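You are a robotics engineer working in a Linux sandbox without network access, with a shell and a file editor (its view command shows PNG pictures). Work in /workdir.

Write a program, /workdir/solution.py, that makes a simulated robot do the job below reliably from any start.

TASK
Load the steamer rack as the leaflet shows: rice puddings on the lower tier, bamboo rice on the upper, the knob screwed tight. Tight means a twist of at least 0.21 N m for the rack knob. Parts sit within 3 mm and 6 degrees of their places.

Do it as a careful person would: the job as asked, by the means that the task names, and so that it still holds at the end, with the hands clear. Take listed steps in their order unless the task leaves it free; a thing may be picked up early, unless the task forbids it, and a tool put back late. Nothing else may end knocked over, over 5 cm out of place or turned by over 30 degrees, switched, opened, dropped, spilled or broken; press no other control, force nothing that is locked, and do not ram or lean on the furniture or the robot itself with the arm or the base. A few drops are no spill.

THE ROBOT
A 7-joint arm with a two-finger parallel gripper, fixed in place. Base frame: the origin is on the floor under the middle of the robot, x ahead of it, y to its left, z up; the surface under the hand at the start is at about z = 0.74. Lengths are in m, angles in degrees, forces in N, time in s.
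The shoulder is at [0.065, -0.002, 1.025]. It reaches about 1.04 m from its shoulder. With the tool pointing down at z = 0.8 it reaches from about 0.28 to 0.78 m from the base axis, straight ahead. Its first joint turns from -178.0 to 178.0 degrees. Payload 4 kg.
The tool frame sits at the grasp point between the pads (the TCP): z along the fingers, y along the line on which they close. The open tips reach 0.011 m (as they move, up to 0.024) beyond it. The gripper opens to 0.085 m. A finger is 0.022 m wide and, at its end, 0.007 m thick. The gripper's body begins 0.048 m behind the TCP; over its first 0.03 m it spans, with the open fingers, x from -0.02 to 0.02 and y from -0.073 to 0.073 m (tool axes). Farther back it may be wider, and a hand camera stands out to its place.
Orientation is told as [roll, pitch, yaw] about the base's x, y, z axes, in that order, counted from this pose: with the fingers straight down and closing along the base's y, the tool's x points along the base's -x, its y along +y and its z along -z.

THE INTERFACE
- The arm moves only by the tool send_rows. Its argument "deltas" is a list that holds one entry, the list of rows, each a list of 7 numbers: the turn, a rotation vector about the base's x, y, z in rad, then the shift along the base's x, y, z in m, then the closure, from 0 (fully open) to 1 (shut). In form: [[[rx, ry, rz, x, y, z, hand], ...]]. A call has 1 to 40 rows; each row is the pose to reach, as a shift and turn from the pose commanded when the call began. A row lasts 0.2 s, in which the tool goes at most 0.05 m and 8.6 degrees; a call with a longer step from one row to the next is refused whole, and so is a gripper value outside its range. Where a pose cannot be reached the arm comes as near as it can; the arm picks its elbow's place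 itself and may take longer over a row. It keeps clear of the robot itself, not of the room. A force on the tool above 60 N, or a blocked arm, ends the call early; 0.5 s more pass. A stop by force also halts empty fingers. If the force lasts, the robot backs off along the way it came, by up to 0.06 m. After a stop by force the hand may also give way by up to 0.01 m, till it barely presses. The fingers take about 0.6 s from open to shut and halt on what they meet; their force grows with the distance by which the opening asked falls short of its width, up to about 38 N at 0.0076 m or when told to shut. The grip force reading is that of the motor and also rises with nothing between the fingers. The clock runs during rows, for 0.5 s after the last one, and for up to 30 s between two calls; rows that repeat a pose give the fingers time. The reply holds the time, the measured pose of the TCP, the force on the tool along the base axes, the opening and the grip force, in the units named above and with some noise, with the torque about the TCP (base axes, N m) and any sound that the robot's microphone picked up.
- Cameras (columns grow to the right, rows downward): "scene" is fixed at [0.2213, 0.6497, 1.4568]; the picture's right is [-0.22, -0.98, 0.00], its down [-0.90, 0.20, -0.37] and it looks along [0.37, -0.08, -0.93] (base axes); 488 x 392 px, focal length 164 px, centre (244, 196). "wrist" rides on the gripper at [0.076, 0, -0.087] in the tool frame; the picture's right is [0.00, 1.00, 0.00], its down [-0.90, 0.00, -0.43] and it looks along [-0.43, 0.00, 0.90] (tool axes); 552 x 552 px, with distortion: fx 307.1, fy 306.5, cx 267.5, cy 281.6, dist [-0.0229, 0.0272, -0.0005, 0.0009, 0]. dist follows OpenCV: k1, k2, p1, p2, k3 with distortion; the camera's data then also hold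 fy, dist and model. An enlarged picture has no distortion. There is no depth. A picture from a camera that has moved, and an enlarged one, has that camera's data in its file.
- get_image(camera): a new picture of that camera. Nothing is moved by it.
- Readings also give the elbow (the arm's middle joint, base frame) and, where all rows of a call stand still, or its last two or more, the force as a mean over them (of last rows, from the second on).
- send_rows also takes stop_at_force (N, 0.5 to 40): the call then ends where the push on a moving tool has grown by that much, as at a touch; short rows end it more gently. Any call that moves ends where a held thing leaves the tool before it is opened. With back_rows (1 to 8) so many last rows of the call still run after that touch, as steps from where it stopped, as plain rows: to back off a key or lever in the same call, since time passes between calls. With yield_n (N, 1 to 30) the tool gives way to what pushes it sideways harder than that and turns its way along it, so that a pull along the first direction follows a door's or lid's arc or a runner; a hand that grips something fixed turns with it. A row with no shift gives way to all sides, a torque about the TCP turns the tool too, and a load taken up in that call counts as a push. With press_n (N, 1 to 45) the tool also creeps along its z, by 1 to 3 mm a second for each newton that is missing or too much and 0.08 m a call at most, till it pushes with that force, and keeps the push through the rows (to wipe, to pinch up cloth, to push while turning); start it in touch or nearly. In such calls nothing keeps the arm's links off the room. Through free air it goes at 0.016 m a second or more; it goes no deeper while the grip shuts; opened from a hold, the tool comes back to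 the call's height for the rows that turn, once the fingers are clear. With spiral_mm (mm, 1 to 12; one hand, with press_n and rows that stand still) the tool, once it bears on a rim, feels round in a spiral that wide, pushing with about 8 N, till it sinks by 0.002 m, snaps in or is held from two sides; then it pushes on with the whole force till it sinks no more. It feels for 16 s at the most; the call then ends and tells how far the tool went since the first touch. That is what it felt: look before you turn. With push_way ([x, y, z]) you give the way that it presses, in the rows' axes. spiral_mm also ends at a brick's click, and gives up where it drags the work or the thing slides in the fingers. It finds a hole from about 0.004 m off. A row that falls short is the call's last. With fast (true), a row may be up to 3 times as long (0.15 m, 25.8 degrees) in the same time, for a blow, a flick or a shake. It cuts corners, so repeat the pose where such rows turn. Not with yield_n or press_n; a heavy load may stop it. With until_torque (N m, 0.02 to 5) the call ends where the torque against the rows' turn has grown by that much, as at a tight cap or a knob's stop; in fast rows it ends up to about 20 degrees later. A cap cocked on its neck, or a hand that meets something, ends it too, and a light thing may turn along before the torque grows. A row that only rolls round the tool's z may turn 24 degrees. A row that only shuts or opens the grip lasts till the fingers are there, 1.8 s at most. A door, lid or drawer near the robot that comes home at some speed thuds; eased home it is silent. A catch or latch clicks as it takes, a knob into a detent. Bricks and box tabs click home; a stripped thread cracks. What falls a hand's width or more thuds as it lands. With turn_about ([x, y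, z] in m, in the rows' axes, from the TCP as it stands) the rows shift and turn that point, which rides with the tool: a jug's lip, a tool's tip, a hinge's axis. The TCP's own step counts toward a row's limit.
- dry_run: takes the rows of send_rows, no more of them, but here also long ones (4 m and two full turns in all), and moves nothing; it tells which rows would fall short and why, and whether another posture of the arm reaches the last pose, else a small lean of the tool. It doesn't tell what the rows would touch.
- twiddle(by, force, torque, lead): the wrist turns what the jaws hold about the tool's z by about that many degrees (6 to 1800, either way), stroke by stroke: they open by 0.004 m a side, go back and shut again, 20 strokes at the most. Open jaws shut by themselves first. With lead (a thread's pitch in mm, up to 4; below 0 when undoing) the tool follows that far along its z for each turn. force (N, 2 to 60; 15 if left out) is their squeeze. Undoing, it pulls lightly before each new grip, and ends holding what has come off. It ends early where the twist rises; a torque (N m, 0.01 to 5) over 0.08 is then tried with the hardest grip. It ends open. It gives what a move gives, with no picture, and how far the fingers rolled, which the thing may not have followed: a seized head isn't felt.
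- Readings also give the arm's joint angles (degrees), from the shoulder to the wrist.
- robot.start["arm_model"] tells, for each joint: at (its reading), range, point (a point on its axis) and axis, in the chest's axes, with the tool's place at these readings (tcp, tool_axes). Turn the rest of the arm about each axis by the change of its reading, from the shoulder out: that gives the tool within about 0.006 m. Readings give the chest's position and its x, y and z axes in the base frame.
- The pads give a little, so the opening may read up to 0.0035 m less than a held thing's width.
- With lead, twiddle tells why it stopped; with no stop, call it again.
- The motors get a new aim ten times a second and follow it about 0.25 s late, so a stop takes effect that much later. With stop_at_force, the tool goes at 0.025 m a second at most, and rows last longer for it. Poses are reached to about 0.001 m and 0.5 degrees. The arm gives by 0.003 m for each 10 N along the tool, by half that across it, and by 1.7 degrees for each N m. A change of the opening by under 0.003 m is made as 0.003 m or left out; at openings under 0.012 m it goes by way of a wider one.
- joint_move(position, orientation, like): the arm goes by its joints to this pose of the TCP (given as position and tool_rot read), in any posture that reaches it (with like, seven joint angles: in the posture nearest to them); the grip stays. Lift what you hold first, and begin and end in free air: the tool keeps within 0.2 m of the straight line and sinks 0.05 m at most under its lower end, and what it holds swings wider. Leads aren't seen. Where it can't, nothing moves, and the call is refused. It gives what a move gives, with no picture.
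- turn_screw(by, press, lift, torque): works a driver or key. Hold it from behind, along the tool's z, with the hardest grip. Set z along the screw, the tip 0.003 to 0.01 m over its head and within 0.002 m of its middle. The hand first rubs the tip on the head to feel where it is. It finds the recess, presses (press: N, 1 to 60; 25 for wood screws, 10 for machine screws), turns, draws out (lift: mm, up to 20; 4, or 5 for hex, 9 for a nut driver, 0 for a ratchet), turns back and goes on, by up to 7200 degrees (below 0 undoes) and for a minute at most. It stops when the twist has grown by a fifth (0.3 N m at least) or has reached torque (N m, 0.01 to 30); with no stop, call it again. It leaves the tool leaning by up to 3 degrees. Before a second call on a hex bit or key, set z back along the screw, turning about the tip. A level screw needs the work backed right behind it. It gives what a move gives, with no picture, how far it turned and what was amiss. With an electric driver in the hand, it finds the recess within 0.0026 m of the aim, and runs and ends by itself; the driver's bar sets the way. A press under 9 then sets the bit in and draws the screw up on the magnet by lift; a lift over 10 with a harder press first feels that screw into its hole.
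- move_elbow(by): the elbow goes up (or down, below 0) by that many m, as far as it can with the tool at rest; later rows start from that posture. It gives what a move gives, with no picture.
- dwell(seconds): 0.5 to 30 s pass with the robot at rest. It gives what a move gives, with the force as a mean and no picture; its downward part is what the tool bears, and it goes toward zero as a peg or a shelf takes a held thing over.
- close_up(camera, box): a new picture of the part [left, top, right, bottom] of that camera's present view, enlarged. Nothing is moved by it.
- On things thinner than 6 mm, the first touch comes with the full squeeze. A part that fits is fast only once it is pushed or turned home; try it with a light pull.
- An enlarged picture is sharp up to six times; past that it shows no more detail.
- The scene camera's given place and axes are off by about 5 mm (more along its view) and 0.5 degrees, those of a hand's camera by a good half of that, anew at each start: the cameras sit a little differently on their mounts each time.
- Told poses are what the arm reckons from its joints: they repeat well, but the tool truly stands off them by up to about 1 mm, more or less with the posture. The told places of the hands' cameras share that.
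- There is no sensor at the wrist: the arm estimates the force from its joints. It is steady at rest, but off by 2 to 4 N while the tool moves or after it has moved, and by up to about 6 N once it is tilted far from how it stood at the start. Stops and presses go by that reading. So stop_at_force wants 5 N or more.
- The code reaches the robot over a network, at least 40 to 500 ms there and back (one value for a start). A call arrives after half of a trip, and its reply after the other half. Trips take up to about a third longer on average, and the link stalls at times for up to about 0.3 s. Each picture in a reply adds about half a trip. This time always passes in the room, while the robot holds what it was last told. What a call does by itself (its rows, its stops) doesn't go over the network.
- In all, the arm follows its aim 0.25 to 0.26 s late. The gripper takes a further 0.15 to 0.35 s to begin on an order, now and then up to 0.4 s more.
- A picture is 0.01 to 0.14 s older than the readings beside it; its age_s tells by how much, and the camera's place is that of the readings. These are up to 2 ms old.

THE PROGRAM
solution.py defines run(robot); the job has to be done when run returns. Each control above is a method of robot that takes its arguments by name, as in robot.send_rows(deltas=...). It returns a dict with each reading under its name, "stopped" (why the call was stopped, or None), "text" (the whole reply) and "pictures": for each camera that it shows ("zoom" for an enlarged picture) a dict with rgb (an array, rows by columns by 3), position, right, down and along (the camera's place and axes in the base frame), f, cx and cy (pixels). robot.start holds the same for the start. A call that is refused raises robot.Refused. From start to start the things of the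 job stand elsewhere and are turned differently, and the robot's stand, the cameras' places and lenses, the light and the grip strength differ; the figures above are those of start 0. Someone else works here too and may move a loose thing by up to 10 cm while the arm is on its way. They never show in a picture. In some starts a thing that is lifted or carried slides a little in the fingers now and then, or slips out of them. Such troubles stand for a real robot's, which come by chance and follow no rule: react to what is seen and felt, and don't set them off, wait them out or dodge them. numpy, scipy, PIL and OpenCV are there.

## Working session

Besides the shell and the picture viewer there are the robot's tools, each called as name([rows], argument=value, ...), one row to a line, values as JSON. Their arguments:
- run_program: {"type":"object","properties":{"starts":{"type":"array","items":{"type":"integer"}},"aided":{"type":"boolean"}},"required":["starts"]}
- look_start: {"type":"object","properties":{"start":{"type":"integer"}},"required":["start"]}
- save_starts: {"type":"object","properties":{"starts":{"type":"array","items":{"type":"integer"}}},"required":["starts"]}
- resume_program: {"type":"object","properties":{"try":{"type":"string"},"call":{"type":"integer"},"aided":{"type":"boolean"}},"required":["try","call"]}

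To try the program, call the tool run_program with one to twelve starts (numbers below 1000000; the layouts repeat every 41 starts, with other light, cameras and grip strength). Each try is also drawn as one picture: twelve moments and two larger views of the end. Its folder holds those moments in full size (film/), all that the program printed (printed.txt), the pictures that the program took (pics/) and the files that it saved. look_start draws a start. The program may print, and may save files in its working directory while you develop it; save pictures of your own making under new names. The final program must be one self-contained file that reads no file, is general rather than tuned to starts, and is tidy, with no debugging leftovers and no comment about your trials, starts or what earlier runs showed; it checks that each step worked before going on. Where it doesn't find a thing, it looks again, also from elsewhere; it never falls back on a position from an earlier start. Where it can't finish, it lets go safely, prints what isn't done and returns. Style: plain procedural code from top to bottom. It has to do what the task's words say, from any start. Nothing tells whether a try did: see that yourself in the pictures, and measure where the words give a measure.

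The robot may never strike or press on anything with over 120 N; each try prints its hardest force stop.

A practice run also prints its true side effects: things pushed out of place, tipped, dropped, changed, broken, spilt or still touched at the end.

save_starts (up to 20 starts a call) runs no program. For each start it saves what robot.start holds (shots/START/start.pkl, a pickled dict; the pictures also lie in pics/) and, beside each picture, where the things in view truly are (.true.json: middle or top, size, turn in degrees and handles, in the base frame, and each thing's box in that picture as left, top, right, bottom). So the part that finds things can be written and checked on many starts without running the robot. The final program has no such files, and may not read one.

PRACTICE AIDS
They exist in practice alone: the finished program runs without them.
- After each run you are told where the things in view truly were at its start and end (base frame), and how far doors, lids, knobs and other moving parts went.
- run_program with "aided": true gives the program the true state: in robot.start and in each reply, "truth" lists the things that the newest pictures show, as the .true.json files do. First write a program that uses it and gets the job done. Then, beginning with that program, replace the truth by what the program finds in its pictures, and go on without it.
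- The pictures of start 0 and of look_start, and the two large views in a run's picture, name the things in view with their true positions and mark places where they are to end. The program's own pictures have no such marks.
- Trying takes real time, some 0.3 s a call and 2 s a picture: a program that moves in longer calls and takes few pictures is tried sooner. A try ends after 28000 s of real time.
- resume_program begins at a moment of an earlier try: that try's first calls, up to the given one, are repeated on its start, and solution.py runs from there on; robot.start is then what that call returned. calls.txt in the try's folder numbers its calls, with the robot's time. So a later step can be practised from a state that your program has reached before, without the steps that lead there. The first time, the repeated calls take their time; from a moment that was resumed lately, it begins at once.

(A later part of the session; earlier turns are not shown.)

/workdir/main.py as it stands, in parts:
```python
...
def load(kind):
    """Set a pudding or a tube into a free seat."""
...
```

```bash
cd /workdir && sed -n 325,562p main.py
```

```text
    points, normals, _ = edge_points(guess.kind)
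    inner, rim = int(half / cell), int(RADIUS[guess.kind] / cell) + 4
    steps = np.arange(-inner - rim, inner + rim + 1) * cell
    grid = guess.at + np.dstack(np.meshgrid(steps, steps)) @ guess.axes[:, :2].T
    fields = {}
    for z in np.unique(points[:, 2]):
        pixels, _ = project(pic, grid + z * guess.axes[:, 2])
        fields[z] = edge_field(sample(pic.rgb, pixels), in_view(pic, pixels))
    scores = []
    for yaw in yaws:
        cells = np.round((points @ spin(yaw).T)[:, :2] / cell).astype(int) + rim
        twice = 2 * np.arctan2(normals[:, 1], normals[:, 0]) + 2 * np.radians(yaw)
        used = shown(pic, Part(guess.kind, guess.at, guess.axes @ spin(yaw))) | (half > 0.05)
        score = 0
        for z, field in fields.items():
            on = used & (points[:, 2] == z)
            stencil = np.zeros((2 * rim + 1, 2 * rim + 1, 2), np.float32)
            np.add.at(stencil, (cells[on, 1], cells[on, 0]), np.c_[np.cos(twice[on]), np.sin(twice[on])])
            score = score + cv2.matchTemplate(field, stencil, cv2.TM_CCORR) / max(used.sum(), 0.2 * len(used))
        scores.append(score)
    best, turned = np.max(scores, 0), np.argmax(scores, 0)
    found = []
    for _ in range(count):
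        row, column = np.unravel_index(best.argmax(), best.shape)
        found.append(Part(guess.kind, grid[row + rim, column + rim],
                          guess.axes @ spin(yaws[turned[row, column]]), best[row, column]))
        cv2.circle(best, (int(column), int(row)), int(spacing / cell), -1, -1)
    return found


def refine(pic, part, rise_slack, tilt_slack):
    """Fit a part's pose to the picture's edges; height and tilt may give by about their slack."""
    points, normals, _ = edge_points(part.kind)
    tangents = np.cross(UP, normals)
    image = cv2.GaussianBlur(np.sqrt(pic.rgb + 4), (0, 0), 0.8)
    yaw_slack = 3 if part.kind == "tier" else 1e-3
    prior = 1 / np.array([0.01, 0.01, rise_slack, *np.radians([tilt_slack, tilt_slack, yaw_slack])]) ** 2
    pivot = points[:, 2].mean() * UP
    total = np.zeros(6)
    for window in np.array([2.0, 1.5, 1.0, 0.7, 0.6, 0.6, 0]) * MM:
        axes = Rotation.from_rotvec(total[3:]).as_matrix() @ part.axes
        centre = part.at + part.axes @ pivot + total[:3]
        arms = (points - pivot) @ axes.T
        pixels, depth = project(pic, centre + arms)
        along = project(pic, centre + arms + 1e-5 * tangents @ axes.T)[0] - pixels
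        across = along[:, ::-1] * [1, -1] / (np.linalg.norm(along, axis=1)[:, None] + 1e-12)
        seen = shown(pic, Part(part.kind, centre - axes @ pivot, axes))
        if not window or seen.sum() < 12:
            break
        span = np.maximum(window * pic.f / depth, 1.5)
        offsets = span[:, None] * np.linspace(-1, 1, 25)
        probes = pixels[:, None] + offsets[..., None] * across[:, None]
        strength = np.linalg.norm(sample(image, probes + 0.7 * across[:, None])
                                  - sample(image, probes - 0.7 * across[:, None]), axis=2)
        peak = (strength * np.exp(-0.7 * np.linspace(-1, 1, 25) ** 2)).argmax(1)
        near_peak = np.clip(strength - 0.7 * strength[np.arange(len(peak)), peak][:, None], 0, None)
        near_peak *= np.abs(offsets - offsets[np.arange(len(peak)), peak][:, None]) < 2
        miss = (near_peak * offsets).sum(1) / (near_peak.sum(1) + 1e-9) * depth / pic.f
        contrast = strength.max(1) ** 2
        trust = seen * (peak > 0) * (peak < 24) * contrast / (contrast + 0.3 ** 2)
        slope = -((pixels - pic.centre) * across).sum(1) / pic.f
        push = np.c_[across, slope] @ pic.axes.T
        jacobian = np.c_[push, np.cross(arms, push)]
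        change = np.zeros(6)
        for _ in range(4):
            weight = trust / (1 + ((miss - jacobian @ change) / (0.35 * window)) ** 2)
            weight *= 12 / (trust.sum() + 1) / (0.1 * MM) ** 2
            change = np.linalg.solve((jacobian.T * weight) @ jacobian + np.diag(prior),
                                     (jacobian.T * weight) @ miss - prior * total)
        total += change
    field = edge_field(pic.rgb, np.ones(pic.rgb.shape[:2], bool))
    slack = np.maximum(0.3 * MM * pic.f / depth, 0.7)[:, None] * np.linspace(-1, 1, 5)
    twice = np.c_[across[:, 0] ** 2 - across[:, 1] ** 2, 2 * across.prod(1)]
    agreement = (sample(field, pixels[:, None] + slack[..., None] * across[:, None]) * twice[:, None]).sum(2).max(1)
    score = agreement[seen].sum() / max(seen.sum(), 0.2 * len(seen))
    return Part(part.kind, centre - axes @ pivot, axes, score)


def colour(pic, part, radius, z):
    """The median colour on a circle round a part; radius and height in mm."""
    around = np.array([level(a) for a in range(0, 360, 15)])
    pixels, _ = project(pic, part.at + (radius * around + z * UP) * MM @ part.axes.T)
    return np.median(sample(pic.rgb, pixels[None])[0], 0) + 2


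def warmth(rgb):
    return (rgb[0] - rgb[2]) / (rgb[0] + rgb[2])


def looks_right(pic, part):
    """Whether the colours agree with the part that the edges suggest."""
    if part.kind == "cup":
        pudding, date = colour(pic, part, 14, 37), colour(pic, part, 6, 40)
        return warmth(pudding) > 0.03 and date[1] < 0.8 * pudding[1]
    if part.kind == "tube":
        rim, rice = colour(pic, part, 18.4, 51.7), colour(pic, part, 11, 48)
        return warmth(rim) > 0.08 and warmth(rice) > 0.15 and rice[1] / rice[0] < rim[1] / rim[0]
    if part.kind == "spacer":
        rim, bore = colour(pic, part, 9.3, 40), colour(pic, part, 4, 40)
        return (warmth(rim) > 0.05 or warmth(bore) > 0.15) and rim[1] > 0.62 * rim[0] and bore[1] < 0.9 * rim[1]
    if part.kind == "knob":
        flank, ground = colour(pic, part, 13.5, 21), colour(pic, part, 32, 10)
        return flank[1] < 0.7 * ground[1] and abs(warmth(flank)) < 0.25 and warmth(ground) < 0.18
    return True


def locate(pic, guess, half, turn=6, rises=(0,), rise_slack=0.5 * MM, tilt_slack=0.01):
    """The best fit of a part within `half` of a guess; a tier may also have turned by `turn`."""
    cell = (0.8 if RADIUS[guess.kind] > 0.05 else 0.5) * MM
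    yaws = np.arange(-turn, turn + 1, 2.0) if guess.kind == "tier" else (0,)
    fits = []
    for lift in rises:
        fits += search(pic, Part(guess.kind, guess.at + lift * UP, guess.axes), half, cell, yaws, 4, 4 * cell)
    fits = [guess] + sorted(fits, key=lambda fit: -fit.score)[:4]
    return max((refine(pic, fit, rise_slack, tilt_slack) for fit in fits), key=lambda fit: fit.score)


# ---------------------------------------------------------------- finding the parts

def candidates(pic, kinds, middle, half):
    """All that might be parts of these kinds, standing within `half` of `middle`."""
    found = []
    for kind in kinds:
        big = RADIUS[kind] > 0.05
        foot = np.array([*middle[:2], S.table + (TRAY_FLOOR if kind in ("cup", "tube") else 0)])
        yaws = np.arange(0, 72, 3.0) if kind == "tier" else (0,)
        found += search(pic, Part(kind, foot, np.eye(3)), half, (1.5 if big else 1.0) * MM, yaws,
                        COUNT[kind] + (1 if big else 8), RADIUS[kind])
    return [part for part in found if part.score > 0.4 and looks_right(pic, part)]


def adopt(found, kinds):
    """Make the best candidates that do not overlap the known loose parts of these kinds."""
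    S.loose = [part for part in S.loose if part.kind not in kinds]
    for part in sorted(found, key=lambda part: (list(COUNT).index(part.kind), -part.score)):
        if len(loose(part.kind)) < wanted(part.kind) and all(
                apart(part.at, other.at) > RADIUS[part.kind] + RADIUS[other.kind] - 8 * MM
                for other in S.loose + S.rack):
            S.loose.append(part)
    return all(len(loose(kind)) == wanted(kind) for kind in kinds)


def loose(kind):
    return [part for part in S.loose if part.kind == kind]


def wanted(kind):
    """How many parts of a kind are not in the rack yet."""
    return COUNT[kind] - sum(part.kind == kind for part in S.rack)


def survey(kinds):
    """Sweep the table with the camera until the parts of these kinds are all found."""
    set_gap(FULL_GAP)
    found = []
    for shift, height in ((0, 0.44), (16, 0.40), (-8, 0.39)):
        for out, bearing in ((0.38, 85), (0.62, 90), (0.62, 62), (0.38, 50), (0.62, 34),
                             (0.38, 15), (0.62, 6), (0.62, -22), (0.38, -20)):
            below = np.array([*SHOULDER[:2], S.table]) + out * level(bearing + shift)
            travel(viewpoint(below, height, 0, bearing + shift, -20), bearing + shift, -20)
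            pic = take_picture([0, 0, S.frame[0], 0.62 * S.frame[1]])
            found += candidates(pic, kinds, below + 0.1 * level(bearing + shift), 0.36)
            if adopt(found, kinds) and all(part.score > 0.65 for kind in kinds for part in loose(kind)):
                return
        if adopt(found, kinds):
            return
    raise Trouble("not found: " + ", ".join(kind for kind in kinds if len(loose(kind)) < wanted(kind)))


def calibrate(tier):
    """Find how the camera truly sits on the hand, and the table's height, from views of a tier."""
    views = []
    for turn, lean, height, back in ((110, POST_LEAN, 0.29, 0.21), (120, 0, 0.22, 0.05), (0, 0, 0.22, 0.05),
                                   (0, -20, 0.36, 0), (-120, 0, 0.22, 0.05), (-110, POST_LEAN, 0.29, 0.21)):
        heading = azimuth(tier.at) + turn
        travel(viewpoint(tier.at, height, back, heading, lean), heading, lean)
        pic = look(tier.at, 0.105)
        fit = locate(pic, tier, 0.03, rises=(-5 * MM, 0, 5 * MM), rise_slack=0.01, tilt_slack=2)
        if fit.score > 0.6:
            views.append((pic, fit))
    if len(views) < 5:
        return False

    def misfit(x):
        errors = [x[:3] / (5 * MM), x[3:6] / np.radians(0.5), [(x[8] - S.table) / (3 * MM)]]
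        for pic, fit in views:
            turn = pic.axes @ Rotation.from_rotvec(x[3:6]).as_matrix() @ pic.axes.T
            errors.append((pic.at + pic.axes @ x[:3] + turn @ (fit.at - pic.at) - x[6:9]) / (0.3 * MM))
            axes = turn @ fit.axes
            errors.append(np.array([*np.degrees(axes[:2, 2]), wrap(direction(axes[:, 0]) - x[9], 72)]) / 0.12)
        return np.concatenate(errors)

    start = np.array([*np.zeros(6), *views[0][1].at, direction(views[0][1].axes[:, 0])])
    best = least_squares(misfit, start, x_scale="jac")
    if np.sqrt(np.mean(best.fun ** 2)) > 3:
        return False
    S.camera_shift, S.camera_turn = best.x[:3], Rotation.from_rotvec(best.x[3:6]).as_matrix()
    S.table = best.x[8]
    return True


def find_parts():
    """Set the camera right on the nearer tier, then find all the parts."""
    for _ in range(3):
        survey(["tier"])
        if calibrate(min(loose("tier"), key=lambda tier: apart(tier.at, SHOULDER))):
            break
    else:
        raise Trouble("the views of a tier do not agree")
    survey(list(COUNT))
    S.pan = loose("pan")[0]
    S.loose.remove(S.pan)
    S.rack.append(S.pan)


def top_of_rack():
    """The uppermost of the wide parts in the rack: the pan, a tier or the hood."""
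    return [part for part in S.rack if RADIUS[part.kind] > 0.05][-1]


def follow(part, fit):
    """Take note that a part of the rack was seen at a new pose; the rest has gone along."""
    shift = (fit.at - part.at) * [1, 1, 0]
    for other in S.rack:
        other.at = other.at + shift
    part.at, part.axes = fit.at, fit.axes


def find_rack():
    """With an empty hand, look for the rack from above, also from other sides."""
    top = top_of_rack()
    for turn in (0, 90, -90):
        heading = azimuth(top.at) + turn
        travel(viewpoint(S.pan.at, 0.46, 0, heading, -20), heading, -20)
        pic = look(top.at, 0.21)
        yaws = np.arange(-36, 36, 2.0) if top.kind == "tier" else (0,)
        for guess in search(pic, Part(top.kind, top.at, top.axes), 0.13, 1.2 * MM, yaws, 3, 0.02):
            follow(top, guess)
```

```bash
cd /workdir && ls runs; cat runs/014_start6/log.txt | cut -c1-330 | head -90; cat runs/014_start6/printed.txt | tail -20
```

```text
002_start1
005_start5
006_start5
007_start6
008_start5
009_start5
010_start6
011_start5
012_start5
013_start0
013_start5
013_start6
014_start6
[418    0.0] >> pick knob(242.5 334.7 740.2) 157.4 0
[419  769.0] send_rows n=2 d=(0.0 0.0 0.0) h=0.47  -> (395.6 434.3 265.1) err (0.0 -0.1 -0.4) F (1.3 -2.2 1.9) T (0.34 0.46 0.17) gap 44.8/0 j (68 26 -6 94 49 57 81) 
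[420  770.0] send_rows n=2 d=(0.0 -0.0 15.1) h=0.47  -> (395.2 434.7 279.8) err (-0.4 0.4 -0.4) F (0.1 -2.8 1.7) T (0.44 0.15 0.21) gap 44.8/0 j (68 25 -6 93 48 59 83) 
[421  772.8] send_rows n=11 d=(-152.7 -100.0 0.4) h=0.47  -> (243.1 334.8 280.6) err (0.6 0.1 0.4) F (-0.6 0.7 -0.3) T (0.06 0.18 0.03) gap 44.8/0 j (52 13 -11 97 3 71 93) 
[422  775.0] send_rows n=8 d=(-0.6 -0.1 -183.3) h=0.47  -> (242.0 334.3 97.2) err (-0.5 -0.4 -0.1) F (-0.2 -0.7 -1.1) T (0.02 0.23 0.06) gap 44.8/0 j (54 28 -9 116 7 37 90) 
[423  775.0]   FIT#1 pick knob s=0.87 at (241.7 334.9 0.5) off (-0.9 0.2 0.2) up (-0.0 0.0) yaw 0.0 
[424  776.6] send_rows n=3 d=(-0.3 0.6 -39.7) h=0.47  -> (241.8 335.7 57.5) err (0.1 0.8 0.0) F (-0.1 -1.8 -0.5) T (0.21 -0.11 0.31) gap 44.8/0 j (55 33 -8 118 8 30 88) 
[425  779.0] send_rows n=9 d=(-0.1 -0.8 -30.0) h=0.47 {'stop_at_force': 8} -> (242.4 335.2 27.6) err (0.7 0.3 0.1) F (-1.5 0.3 -1.6) T (-0.16 -0.16 0.28) gap 44.8/0 j (57 37 -6 118 10 25 86) 
[426  780.4] send_rows n=2 d=(0.0 0.0 0.0) h=1.00  -> (242.4 335.1 27.7) err (0.0 -0.1 0.1) F (-1.6 0.1 -1.6) T (-0.16 -0.17 0.28) gap 30.7/38 j (57 37 -6 118 10 25 86) 
[427  781.3] send_rows n=2 d=(-0.0 0.0 20.0) h=1.00  -> (241.9 334.3 47.3) err (-0.5 -0.8 -0.4) F (0.3 -0.1 -2.4) T (0.17 0.02 -0.02) gap 30.7/38 j (55 34 -8 118 9 28 87) 
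[428  783.7] send_rows n=9 d=(0.0 0.0 232.9) h=1.00  -> (241.4 334.2 281.2) err (-0.5 -0.1 1.0) F (-0.5 1.8 -2.8) T (-0.40 -0.02 -0.11) gap 30.7/38 j (51 12 -13 98 3 70 93) 
[429  785.9] send_rows n=8 d=(161.6 100.9 -1.0) h=1.00  -> (404.1 435.0 278.8) err (1.1 -0.1 -1.4) F (-0.9 0.9 -1.9) T (-0.08 -0.12 0.01) gap 30.7/38 j (48 36 -8 62 5 83 97) 
[430  785.9]   FIT#2 _xk hood s=0.84 at (402.6 434.9 156.7) off (-0.2 0.0 0.2) up (-0.1 0.1) yaw -40.8 TRUE d=(-1.4 -1.1) z156 tilt0 yaw-76.0
[431  785.9]   FIT#3 check_grip knob s=0.86 at (402.6 434.2 251.9) off (-0.6 -0.8 0.3) up (-0.7 0.3) yaw -5.7 
[432  788.1] send_rows n=3 d=(-0.2 0.7 -41.6) h=1.00  -> (402.9 436.1 237.3) err (-1.0 0.4 0.1) F (0.0 0.6 -0.5) T (-0.07 0.18 0.12) gap 30.7/38 j (47 37 -8 68 5 76 97) 
[433  789.1] send_rows n=2 d=(1.0 -0.4 -0.1) h=1.00  -> (403.8 435.9 237.7) err (-0.1 0.2 0.5) F (-0.2 1.5 -0.2) T (-0.30 0.15 0.06) gap 30.7/38 j (48 37 -8 67 5 76 96) 
[434  795.4] send_rows n=31 d=(0.1 -0.2 -18.5) h=1.00 {'stop_at_force': 5} -> (403.2 436.4 223.5) err (-0.7 0.7 4.3) F (-2.1 1.1 -0.7) T (0.04 0.33 0.19) gap 30.7/38 j (47 37 -8 69 5 74 96) stopped in row 28: the force on the tool changed by as much as was asked; the commanded pose now lies on the row's line, as far along as the
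[434  795.4]    TEXT stopped in row 28: the force on the tool changed by as much as was asked; the commanded pose now lies on the row's line, as far along as the tool got
[434  795.4] foot (401.8 435.7 196.3)
[435  862.0] twiddle  {'by': 1800, 'force': 15, 'torque': 0.15, 'lead': 1} -> (403.2 436.6 222.0) err  F (-1.6 0.5 -2.0) T (-0.04 -0.05 -0.01) gap 46.1/0 j (70 40 35 70 -21 76 -175) 
[435  862.0]    TEXT fingers rolled: 1010.0 | strokes: 6
[435  862.0] None 221.39860364656428 {'stopped': None, 'clock': 862.0, 'position': [0.4032, 0.4366, 0.962], 'tool_rot': [-0.8, -0.1, 41.4], 'force': [-1.6, 0.5, -2.0], 'mean force': [-1.39, 0.48, -2.07], 'torque': [-0.04, -0.05, -0.01], 'finger_gap': 0.0461, 'finger_force': 0.0, 'joint angles': [70.0, 39.6, 34.7, 70.2, -21.1, 76
[436  922.9] twiddle  {'by': 1800, 'force': 15, 'torque': 0.15, 'lead': 1} -> (403.3 436.7 220.9) err  F (-0.7 1.1 -0.9) T (-0.21 -0.11 0.22) gap 46.1/0 j (68 39 32 70 -20 76 -176) 
[436  922.9]    TEXT fingers rolled: 720.0 | strokes: 5
[436  922.9] None 221.50034906709095 {'stopped': None, 'clock': 922.9, 'position': [0.4033, 0.4367, 0.9609], 'tool_rot': [-0.2, 0.1, 41.5], 'force': [-0.7, 1.1, -0.9], 'mean force': [-0.51, 1.03, -0.86], 'torque': [-0.21, -0.11, 0.22], 'finger_gap': 0.0461, 'finger_force': 0.0, 'joint angles': [68.4, 39.2, 32.1, 70.2, -20.1, 76.
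[437  975.0] twiddle  {'by': 1800, 'force': 15, 'torque': 0.15, 'lead': 1} -> (402.4 435.7 220.3) err  F (0.5 0.6 -2.4) T (-0.18 0.34 -0.05) gap 47.4/0 j (46 38 -10 68 7 75 -20) the twist at the wrist rose to the torque asked for
[437  975.0]    TEXT fingers rolled: 399.0 | strokes: 5 | stopped: the twist at the wrist rose to the torque asked for
[437  975.0] the twist at the wrist rose to the torque asked for 396.80488687971604 {'stopped': 'the twist at the wrist rose to the torque asked for', 'clock': 975.0, 'position': [0.4024, 0.4357, 0.9603], 'tool_rot': [0.4, -0.7, -143.2], 'force': [0.5, 0.6, -2.4], 'mean force': [0.48, 0.54, -2.4], 'torque': [-0.18, 0.34, -0.05],
[438  976.6] dwell  {'seconds': 1} -> (402.4 435.7 220.3) err  F (0.5 0.6 -2.4) T (-0.18 0.34 -0.05) gap 47.4/0 j (46 38 -10 68 7 75 -20) 
[439  978.0] send_rows n=2 d=(0.0 0.0 0.0) h=1.00  -> (402.4 435.7 220.3) err (0.0 0.0 0.0) F (0.5 0.6 -2.4) T (-0.17 0.34 -0.05) gap 30.7/38 j (46 38 -10 68 7 75 -20) 
[440  979.6] dwell  {'seconds': 1} -> (402.4 435.7 220.3) err  F (0.7 0.6 -2.3) T (-0.16 0.34 -0.05) gap 30.7/38 j (46 38 -10 68 7 75 -20) 
[441  981.0] send_rows n=4 d=(0.0 0.0 0.0) h=1.00  -> (402.4 435.7 220.3) err (0.0 0.0 0.0) F (-0.2 1.2 -2.7) T (-0.29 0.14 0.25) gap 30.7/38 j (47 38 -10 68 6 75 -22) 
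[441  981.0]    heading 34.1 TRUE d=(-1.6 -0.3) z156 tilt0 yaw-77.0
[442  982.3] send_rows n=4 d=(0.0 0.0 0.0) h=1.00  -> (402.3 435.8 220.3) err (-0.1 0.1 0.0) F (0.1 0.1 -2.1) T (-0.03 0.04 0.28) gap 30.7/38 j (47 38 -9 68 6 75 -25) 
[442  982.3]    heading 31.1 TRUE d=(-1.7 -0.2) z156 tilt0 yaw-77.0
[443  983.7] send_rows n=4 d=(0.0 0.0 0.0) h=1.00  -> (402.3 435.8 220.3) err (0.0 0.0 0.0) F (0.1 0.8 -2.0) T (-0.17 0.13 0.31) gap 30.7/38 j (48 38 -8 68 5 75 -27) 
[443  983.7]    heading 28.01 TRUE d=(-1.7 -0.2) z156 tilt0 yaw-77.0
[444  985.1] send_rows n=4 d=(0.0 0.0 0.0) h=1.00  -> (402.3 435.9 220.3) err (0.0 0.1 0.0) F (-0.1 1.0 -2.1) T (0.03 0.15 0.26) gap 30.7/38 j (48 38 -8 68 5 75 -30) 
[444  985.1]    heading 25.31 TRUE d=(-1.7 -0.1) z156 tilt0 yaw-77.0
[445  985.1] [('steamer pan', -47.0), ('drip hood', -77.0), ('rack knob', 130.0)]
[446  986.6] send_rows n=4 d=(0.0 0.0 0.0) h=1.00  -> (402.3 435.9 220.3) err (0.0 0.0 0.0) F (1.3 0.0 -1.6) T (0.04 0.59 0.23) gap 30.7/38 j (48 38 -7 68 4 75 -32) 
[446  986.6]    heading 22.21 TRUE d=(-1.7 -0.1) z156 tilt0 yaw-77.0
[447  988.0] send_rows n=4 d=(0.0 0.0 0.0) h=1.00  -> (402.3 436.0 220.3) err (0.0 0.1 0.0) F (1.2 -0.4 -1.9) T (-0.03 0.28 0.29) gap 30.7/38 j (49 38 -6 68 4 75 -35) 
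[447  988.0]    heading 19.21 TRUE d=(-1.7 0.0) z156 tilt0 yaw-77.0
[448  989.4] send_rows n=4 d=(0.0 0.0 0.0) h=1.00  -> (402.2 436.0 220.3) err (-0.1 0.0 0.0) F (0.8 -1.1 -1.3) T (0.10 0.14 0.12) gap 30.7/38 j (49 38 -5 68 3 75 -38) 
[448  989.4]    heading 16.2 TRUE d=(-1.8 0.0) z156 tilt0 yaw-77.0
[449  990.8] send_rows n=4 d=(0.0 0.0 0.0) h=1.00  -> (402.2 436.0 220.3) err (0.0 0.0 0.0) F (0.1 -0.8 -1.6) T (0.27 -0.10 0.34) gap 30.7/38 j (49 38 -5 68 3 75 -40) 
[449  990.8]    heading 13.3 TRUE d=(-1.8 0.0) z156 tilt0 yaw-77.0
[450  990.8] [('steamer pan', -47.0), ('drip hood', -77.0), ('rack knob', 118.0)]
[451  992.3] send_rows n=4 d=(0.0 0.0 0.0) h=1.00  -> (402.2 436.1 220.3) err (0.0 0.1 0.0) F (-0.4 -0.1 -0.7) T (-0.05 0.17 0.18) gap 30.7/38 j (50 38 -4 68 2 75 -43) 
[451  992.3]    heading 10.41 TRUE d=(-1.8 0.1) z156 tilt0 yaw-77.0
[452  993.6] send_rows n=4 d=(0.0 0.0 0.0) h=1.00  -> (402.2 436.1 220.3) err (0.0 0.0 0.0) F (-0.5 -1.5 -0.9) T (0.45 0.05 0.32) gap 30.7/38 j (50 38 -3 68 2 75 -46) 
[452  993.6]    heading 7.31 TRUE d=(-1.8 0.1) z156 tilt0 yaw-77.0
[453  995.0] send_rows n=4 d=(0.0 0.0 0.0) h=1.00  -> (402.2 436.2 220.3) err (0.0 0.1 0.0) F (-0.6 -1.0 0.2) T (-0.07 0.22 0.31) gap 30.7/38 j (50 38 -3 68 1 75 -48) 
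[453  995.0]    heading 4.31 TRUE d=(-1.8 0.2) z156 tilt0 yaw-77.0
[454  996.4] send_rows n=4 d=(0.0 0.0 0.0) h=1.00  -> (402.2 436.2 220.3) err (0.0 0.0 0.0) F (-0.2 -1.6 0.3) T (0.22 0.20 0.42) gap 30.7/38 j (50 38 -2 68 1 74 -51) 
[454  996.4]    heading 1.5 TRUE d=(-1.8 0.2) z156 tilt0 yaw-77.0
[455  996.4] [('steamer pan', -47.0), ('drip hood', -77.0), ('rack knob', 108.0)]
[456  997.9] send_rows n=4 d=(0.0 0.0 0.0) h=1.00  -> (402.1 436.2 220.3) err (-0.1 0.0 0.0) F (0.6 -1.5 -0.4) T (0.23 0.17 0.47) gap 31.4/38 j (51 38 -1 69 0 74 -53) 
[456  997.9]    heading -1.3 TRUE d=(-1.9 0.2) z156 tilt0 yaw-77.0
[457  999.3] send_rows n=4 d=(0.0 0.0 0.0) h=1.00  -> (402.2 436.8 220.2) err (0.1 0.6 -0.1) F (-2.2 -0.1 -0.1) T (0.49 0.09 0.52) gap 31.4/37 j (51 38 -1 69 -0 74 -56) 
[457  999.3]    heading -4.2 TRUE d=(-1.8 0.8) z156 tilt0 yaw-77.0
[458 1000.7] send_rows n=4 d=(0.0 0.0 0.0) h=1.00  -> (402.3 436.8 220.2) err (0.1 0.0 0.0) F (-3.5 0.5 -1.1) T (0.48 -0.08 0.71) gap 31.4/38 j (51 38 0 69 -1 74 -59) 
[458 1000.7]    heading -7.6 TRUE d=(-1.7 0.8) z156 tilt0 yaw-77.0
[459 1002.1] send_rows n=4 d=(0.0 0.0 0.0) h=1.00  -> (402.3 436.8 220.2) err (0.0 0.0 0.0) F (-0.1 2.7 0.0) T (-0.13 0.05 0.58) gap 31.4/38 j (52 37 1 69 -1 74 -61) 
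[459 1002.1]    heading -10.3 TRUE d=(-1.7 0.8) z156 tilt0 yaw-77.0
[460 1002.1] [('steamer pan', -47.0), ('drip hood', -77.0), ('rack knob', 98.0)]
[461 1003.8] send_rows n=4 d=(0.0 0.0 0.0) h=1.00  -> (402.3 436.9 220.1) err (0.0 0.1 -0.1) F (0.5 2.1 -1.4) T (0.03 -0.11 0.39) gap 31.4/38 j (52 37 2 69 -1 74 -64) 
[461 1003.8]    heading -13.3 TRUE d=(-1.7 0.9) z156 tilt0 yaw-77.0
[462 1005.1] send_rows n=4 d=(0.0 0.0 0.0) h=1.00  -> (401.7 437.0 220.1) err (-0.6 0.1 0.0) F (-2.1 2.2 -2.1) T (0.25 0.02 0.41) gap 31.7/38 j (53 37 2 69 -2 74 -66) 
[462 1005.1]    heading -16.2 TRUE d=(-2.3 1.0) z156 tilt0 yaw-77.0
[463 1006.5] send_rows n=4 d=(0.0 0.0 0.0) h=1.00  -> (402.5 436.8 220.1) err (0.8 -0.2 0.0) F (-1.8 2.7 -2.5) T (-0.19 0.22 0.45) gap 32.0/38 j (53 37 3 69 -3 74 -69) 
[463 1006.5]    heading -19.5 TRUE d=(-1.5 0.8) z156 tilt0 yaw-77.0
[464 1007.9] send_rows n=4 d=(0.0 0.0 0.0) h=1.00  -> (402.6 436.9 220.1) err (0.1 0.1 0.0) F (-1.5 3.3 -2.2) T (0.24 -0.18 0.46) gap 32.0/38 j (53 37 4 69 -3 74 -72) 
[464 1007.9]    heading -22.4 TRUE d=(-1.4 0.9) z156 tilt0 yaw-78.0
[465 1007.9] [('steamer pan', -47.0), ('drip hood', -78.0), ('rack knob', 95.0)]
[466 1009.4] send_rows n=4 d=(0.0 0.0 0.0) h=1.00  -> (402.4 436.9 220.0) err (-0.2 0.0 -0.1) F (-1.6 2.9 -1.6) T (0.19 -0.29 0.49) gap 32.0/38 j (54 37 4 70 -4 74 -75) 
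[466 1009.4]    heading -25.7 TRUE d=(-1.6 0.9) z156 tilt0 yaw-78.0
[467 1010.8] send_rows n=4 d=(0.0 0.0 0.0) h=1.00  -> (402.2 437.1 220.1) err (-0.2 0.2 0.1) F (-1.2 5.3 -2.0) T (0.11 -0.16 0.44) gap 32.0/38 j (54 37 5 70 -4 74 -78) 
[467 1010.8]    heading -28.8 TRUE d=(-1.8 1.1) z156 tilt0 yaw-78.0
[468 1012.2] send_rows n=4 d=(0.0 0.0 0.0) h=1.00  -> (402.6 436.8 220.1) err (0.4 -0.3 0.0) F (-0.1 4.2 -3.2) T (-0.25 -0.03 0.10) gap 31.7/38 j (55 37 6 70 -4 74 -81) 
[468 1012.2]    heading -32.0 TRUE d=(-1.4 0.8) z156 tilt0 yaw-78.0
[469 1013.6] send_rows n=4 d=(0.0 0.0 0.0) h=1.00  -> (402.7 436.8 220.2) err (0.1 0.0 0.1) F (0.2 3.8 -2.2) T (0.20 -0.13 0.07) gap 31.7/37 j (55 37 7 70 -5 74 -83) 
[469 1013.6]    heading -35.2 TRUE d=(-1.3 0.8) z156 tilt0 yaw-78.0
[470 1013.6] [('steamer pan', -47.0), ('drip hood', -78.0), ('rack knob', 95.0)]
[471 1015.9] send_rows n=2 d=(0.0 0.0 0.0) h=0.47  -> (402.8 436.5 220.2) err (0.1 -0.3 0.0) F (-0.9 -0.2 -1.9) T (0.14 -0.10 -0.02) gap 45.1/0 j (55 37 7 70 -5 74 -84) 
[472 1017.3] send_rows n=4 d=(0.0 -0.0 60.0) h=0.47  -> (402.0 435.2 280.9) err (-0.8 -1.3 0.7) F (-1.4 1.1 -2.6) T (-0.18 -0.04 0.07) gap 45.1/0 j (55 35 7 62 -5 83 -84) 
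calls 472 clock 1017.3
```

```bash
cd /workdir && cat t_plan.py lay.py | head -120; ls shots/21 shots/21/pics; python - <<'E'
import json,glob,numpy as np
for s in range(41):
    T={}
    for f in glob.glob(f'shots/{s}/pics/*.true.json'):
        d=json.load(open(f)); d=d.get('things',d) if isinstance(d,dict) else d
        for t in d: T[t['name']]=t
    p=[t for n,t in T.items() if 'pan' in n]
    if not p: print(s,'no pan'); continue
    c=np.array(p[0]['centre'][:2]); r=np.linalg.norm(c-[.06,0])
    if r>0.62:
        u=-(c-[.06,0])/r
        near=[(n,round(np.linalg.norm(np.array(t['centre'][:2])-c),3),round(np.degrees(np.arctan2(np.cross(u,np.array(t['centre'][:2])-c),u@(np.array(t['centre'][:2])-c))))) for n,t in T.items() if 'pan' not in n and np.linalg.norm(np.array(t['centre'][:2])-c)<0.26]
        print(s,round(r,3),near)
E
```

```text
import sys,time,numpy as np,pickle
from main import *
import main
from lay import truth
def setup(i):
    S.table=0.74;S.loose=[];S.rack=[]
    for t in truth(i):
        k=[k for k in COUNT if k in t['name']][0]
        p=Part(k,np.array([*t['centre'][:2],0.74+(0.0033 if k in('cup','tube') else 0)]),spin(t['yaw']))
        if k=='pan': S.pan=p;S.rack.append(p)
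        else: S.loose.append(p)
def ev(part,h,lean,ign,rise):
    pt,ax=grip_point(part,h,lean),tool_axes(h,lean)
    return f"{wrap(h-azimuth(part.at)):.0f}:{clearance(pt,ax,GRIP[part.kind][0]+OPENING,ign)*1000:.0f}/{max(strain(pt,ax),strain(pt+rise*UP,ax)):.0f}"
if __name__=='__main__':
  for i in map(int,sys.argv[1:]):
    setup(i);out=f'{i} D={apart(S.pan.at,SHOULDER):.3f} ';t=time.time()
    for k in ['tier']+['cup']*5+['spacer','tier']+['tube']*5+['spacer','hood']:
        if not loose(k): continue
        if k in('cup','tube'):
            p,n,take,put,lean=plan_seating(k);tg=Part(k,seat(n),np.eye(3))
            out+=f" {k[0]}[{lean}|{ev(p,take,lean,[p],.07)} {ev(tg,put,lean,[],HOVER)}]"
        else:
            p,take,put=plan_threading(k);tg=Part(k,next_foot(k),spin(direction(p.axes[:,0])+put-take))
            out+=f" {k[0].upper()}[{ev(p,take,39,[p],.25)} {ev(tg,put,39,[q for q in S.rack if q.kind in('pan','spacer')],.99-tg.at[2])}]"
        S.loose.remove(p);S.rack.append(tg)
    print(out,round(time.time()-t,1))
import json,numpy as np,pickle
def truth(i):
    T={}
    for c in ('scene','wrist'):
        for t in json.load(open(f'shots/{i}/pics/000_{c}.true.json'))['things']:
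            T[(t['name'],tuple(t['centre']))]=t
    return list(T.values())
if __name__=='__main__':
  for i in range(43):
    T=truth(i)
    pan=[t for t in T if t['name']=='steamer pan']
    cups=[t for t in T if 'cup' in t['name']]
    yaw=cups[0]['yaw']
    p=np.array(pan[0]['centre'][:2]);a=np.radians(yaw);R=np.array([[np.cos(a),np.sin(a)],[-np.sin(a),np.cos(a)]])
    s=f'{i} pan {p} z{pan[0]["foot_top_z"]} panyaw {pan[0]["yaw"]} cupyaw {yaw} n={len(T)} '
    for t in T:
        if 'cup' in t['name'] or 'tube' in t['name'] or 'pan' in t['name']: continue
        s+=f"{t['name'].split()[-1]}{np.round(1000*R@(np.array(t['centre'][:2])-p)).astype(int)} "
    print(s)
shots/21:
pics
start.pkl

shots/21/pics:
000_scene.json
000_scene.png
000_scene.true.json
000_wrist.json
000_wrist.png
000_wrist.true.json
4 0.629 [('rice pudding cup', np.float64(0.185), 109), ('brass spacer', np.float64(0.16), 3)]
10 0.65 [('rice pudding cup', np.float64(0.199), 115), ('brass spacer', np.float64(0.176), -162)]
11 0.65 [('rice pudding cup', np.float64(0.195), 110), ('brass spacer', np.float64(0.186), 19)]
12 0.654 [('rice pudding cup', np.float64(0.181), 98), ('brass spacer', np.float64(0.169), 22)]
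13 0.633 [('steamer tier', np.float64(0.255), -110), ('rice pudding cup', np.float64(0.184), 107), ('brass spacer', np.float64(0.197), 8)]
14 0.651 [('rice pudding cup', np.float64(0.184), 114)]
16 0.65 [('rice pudding cup', np.float64(0.201), 106), ('brass spacer', np.float64(0.219), -8)]
21 0.704 [('rice pudding cup', np.float64(0.179), 83), ('brass spacer', np.float64(0.145), -129), ('rack knob', np.float64(0.234), -22)]
22 0.649 [('rice pudding cup', np.float64(0.187), 102), ('brass spacer', np.float64(0.166), -11)]
29 0.669 [('rice pudding cup', np.float64(0.185), 101), ('brass spacer', np.float64(0.238), 7)]
30 0.627 [('rice pudding cup', np.float64(0.172), 97), ('brass spacer', np.float64(0.146), -14)]
32 0.631 [('rice pudding cup', np.float64(0.198), 97), ('brass spacer', np.float64(0.189), 1)]
34 0.65 [('rice pudding cup', np.float64(0.199), 104), ('brass spacer', np.float64(0.132), -22)]
37 0.648 [('steamer tier', np.float64(0.245), -131), ('rice pudding cup', np.float64(0.211), 85), ('brass spacer', np.float64(0.218), -7)]
40 0.652 [('rice pudding cup', np.float64(0.189), 106), ('brass spacer', np.float64(0.21), -5)]<stdin>:12: DeprecationWarning: Arrays of 2-dimensional vectors are deprecated. Use arrays of 3-dimensional vectors instead. (deprecated in NumPy 2.0)
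```

look_start(start=21)

```text
clock: 0.0
position: [0.5136, 0.0439, 1.0619]
tool_rot: [0.0, 0.0, 0.0]
force: [0.0, 0.0, 0.0]
torque: [0.0, 0.0, 0.0]
finger_gap: 0.0851
finger_force: 0.0
joint angles: [-30.8, 32.8, -64.3, 77.2, 29.2, 87.6, 149.2]
elbow: [0.2471, -0.1218, 1.382]
chest position: [-0.0001, -0.0001, 1.0246]
chest axes: [[1.0, 0.0002, 0.0], [-0.0002, 1.0, 0.0], [0.0, 0.0, 1.0]]
pictures: runs/015_start21/pics/000_scene.png, runs/015_start21/pics/000_wrist.png
```

View /workdir/runs/015_start21/pics/000_scene.png

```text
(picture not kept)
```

```bash
cd /workdir && python t_plan.py 21 29 10 14 12 2>&1 | fold -w 200
```

```text
21 D=0.704  T[123:36/0 135:53/0] c[-8|144:15/0 15:3/1] c[-8|-120:15/0 -15:3/1] c[4|-136:16/0 -143:14/0] c[4|144:17/0 143:14/0] c[0|144:23/1 140:4/0] S[135:6/1 138:10/0] T[-162:22/1 -152:31/0] t[-12|-1
36:24/0 -5:13/0] t[-12|144:20/0 37:12/1] t[0|144:17/0 143:19/1] t[0|-136:42/0 -111:15/1] t[0|144:131/0 148:9/0] H[129:51/0 135:7/0] 5.2
29 D=0.669  T[132:49/0 128:53/0] c[0|152:18/0 85:10/3] c[0|-112:16/0 -69:10/3] c[4|160:17/0 143:14/0] c[4|-120:17/0 -143:14/0] c[4|160:23/1 140:5/0] S[129:33/0 138:10/0] T[-138:17/0 -130:31/0] t[-8|14
4:27/0 37:16/0] t[-8|-136:26/0 -45:15/0] t[0|144:15/0 147:16/0] t[0|-136:42/0 -111:15/0] t[4|152:39/0 148:10/0] S[129:34/0 144:9/0] H[129:152/0 129:21/0] 5.5
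10 D=0.650  T[132:42/0 130:47/0] c[4|144:18/0 81:14/0] c[4|-112:20/0 -81:14/0] c[4|-120:17/0 -143:14/0] c[4|144:23/0 143:14/0] c[8|-160:27/3 -140:4/0] S[129:64/0 138:10/0] T[-141:16/0 -119:31/0] t[-4|
144:26/0 49:19/0] t[-4|-136:24/0 -45:17/0] t[0|-136:35/0 -111:15/0] t[0|144:20/0 147:16/0] t[4|160:27/1 148:10/0] S[138:-2/1 144:9/0] H[129:125/0 129:21/0] 5.4
14 D=0.651  T[129:45/0 130:53/0] c[4|-120:15/0 -81:14/0] c[4|88:17/0 81:14/0] c[4|-112:17/0 -143:14/0] c[4|144:21/0 143:14/0] c[8|-160:27/1 -140:4/0] S[129:58/0 138:10/0] T[-162:22/0 -128:31/0] t[-4|1
44:27/0 3:17/0] t[-4|152:17/0 45:17/0] t[0|144:28/0 147:16/0] t[0|-136:37/0 -111:15/0] t[8|160:29/1 148:9/0] S[129:129/0 144:9/0] H[129:109/0 129:21/0] 5.4
12 D=0.654  T[126:64/0 132:43/0] c[4|-128:17/0 -81:14/0] c[4|160:18/0 81:14/0] c[4|-120:17/0 -143:14/0] c[4|144:23/0 143:14/0] c[0|-136:21/1 -140:4/0] S[-141:16/0 -138:10/0] T[-165:23/28 -138:31/0] t[
-4|144:26/0 3:17/0] t[-4|144:18/0 45:17/0] t[0|144:15/0 147:16/0] t[0|-136:40/0 -111:15/0] t[0|-136:45/0 -148:9/0] S[-147:15/0 -144:9/0] H[135:17/0 129:21/0] 5.4
```

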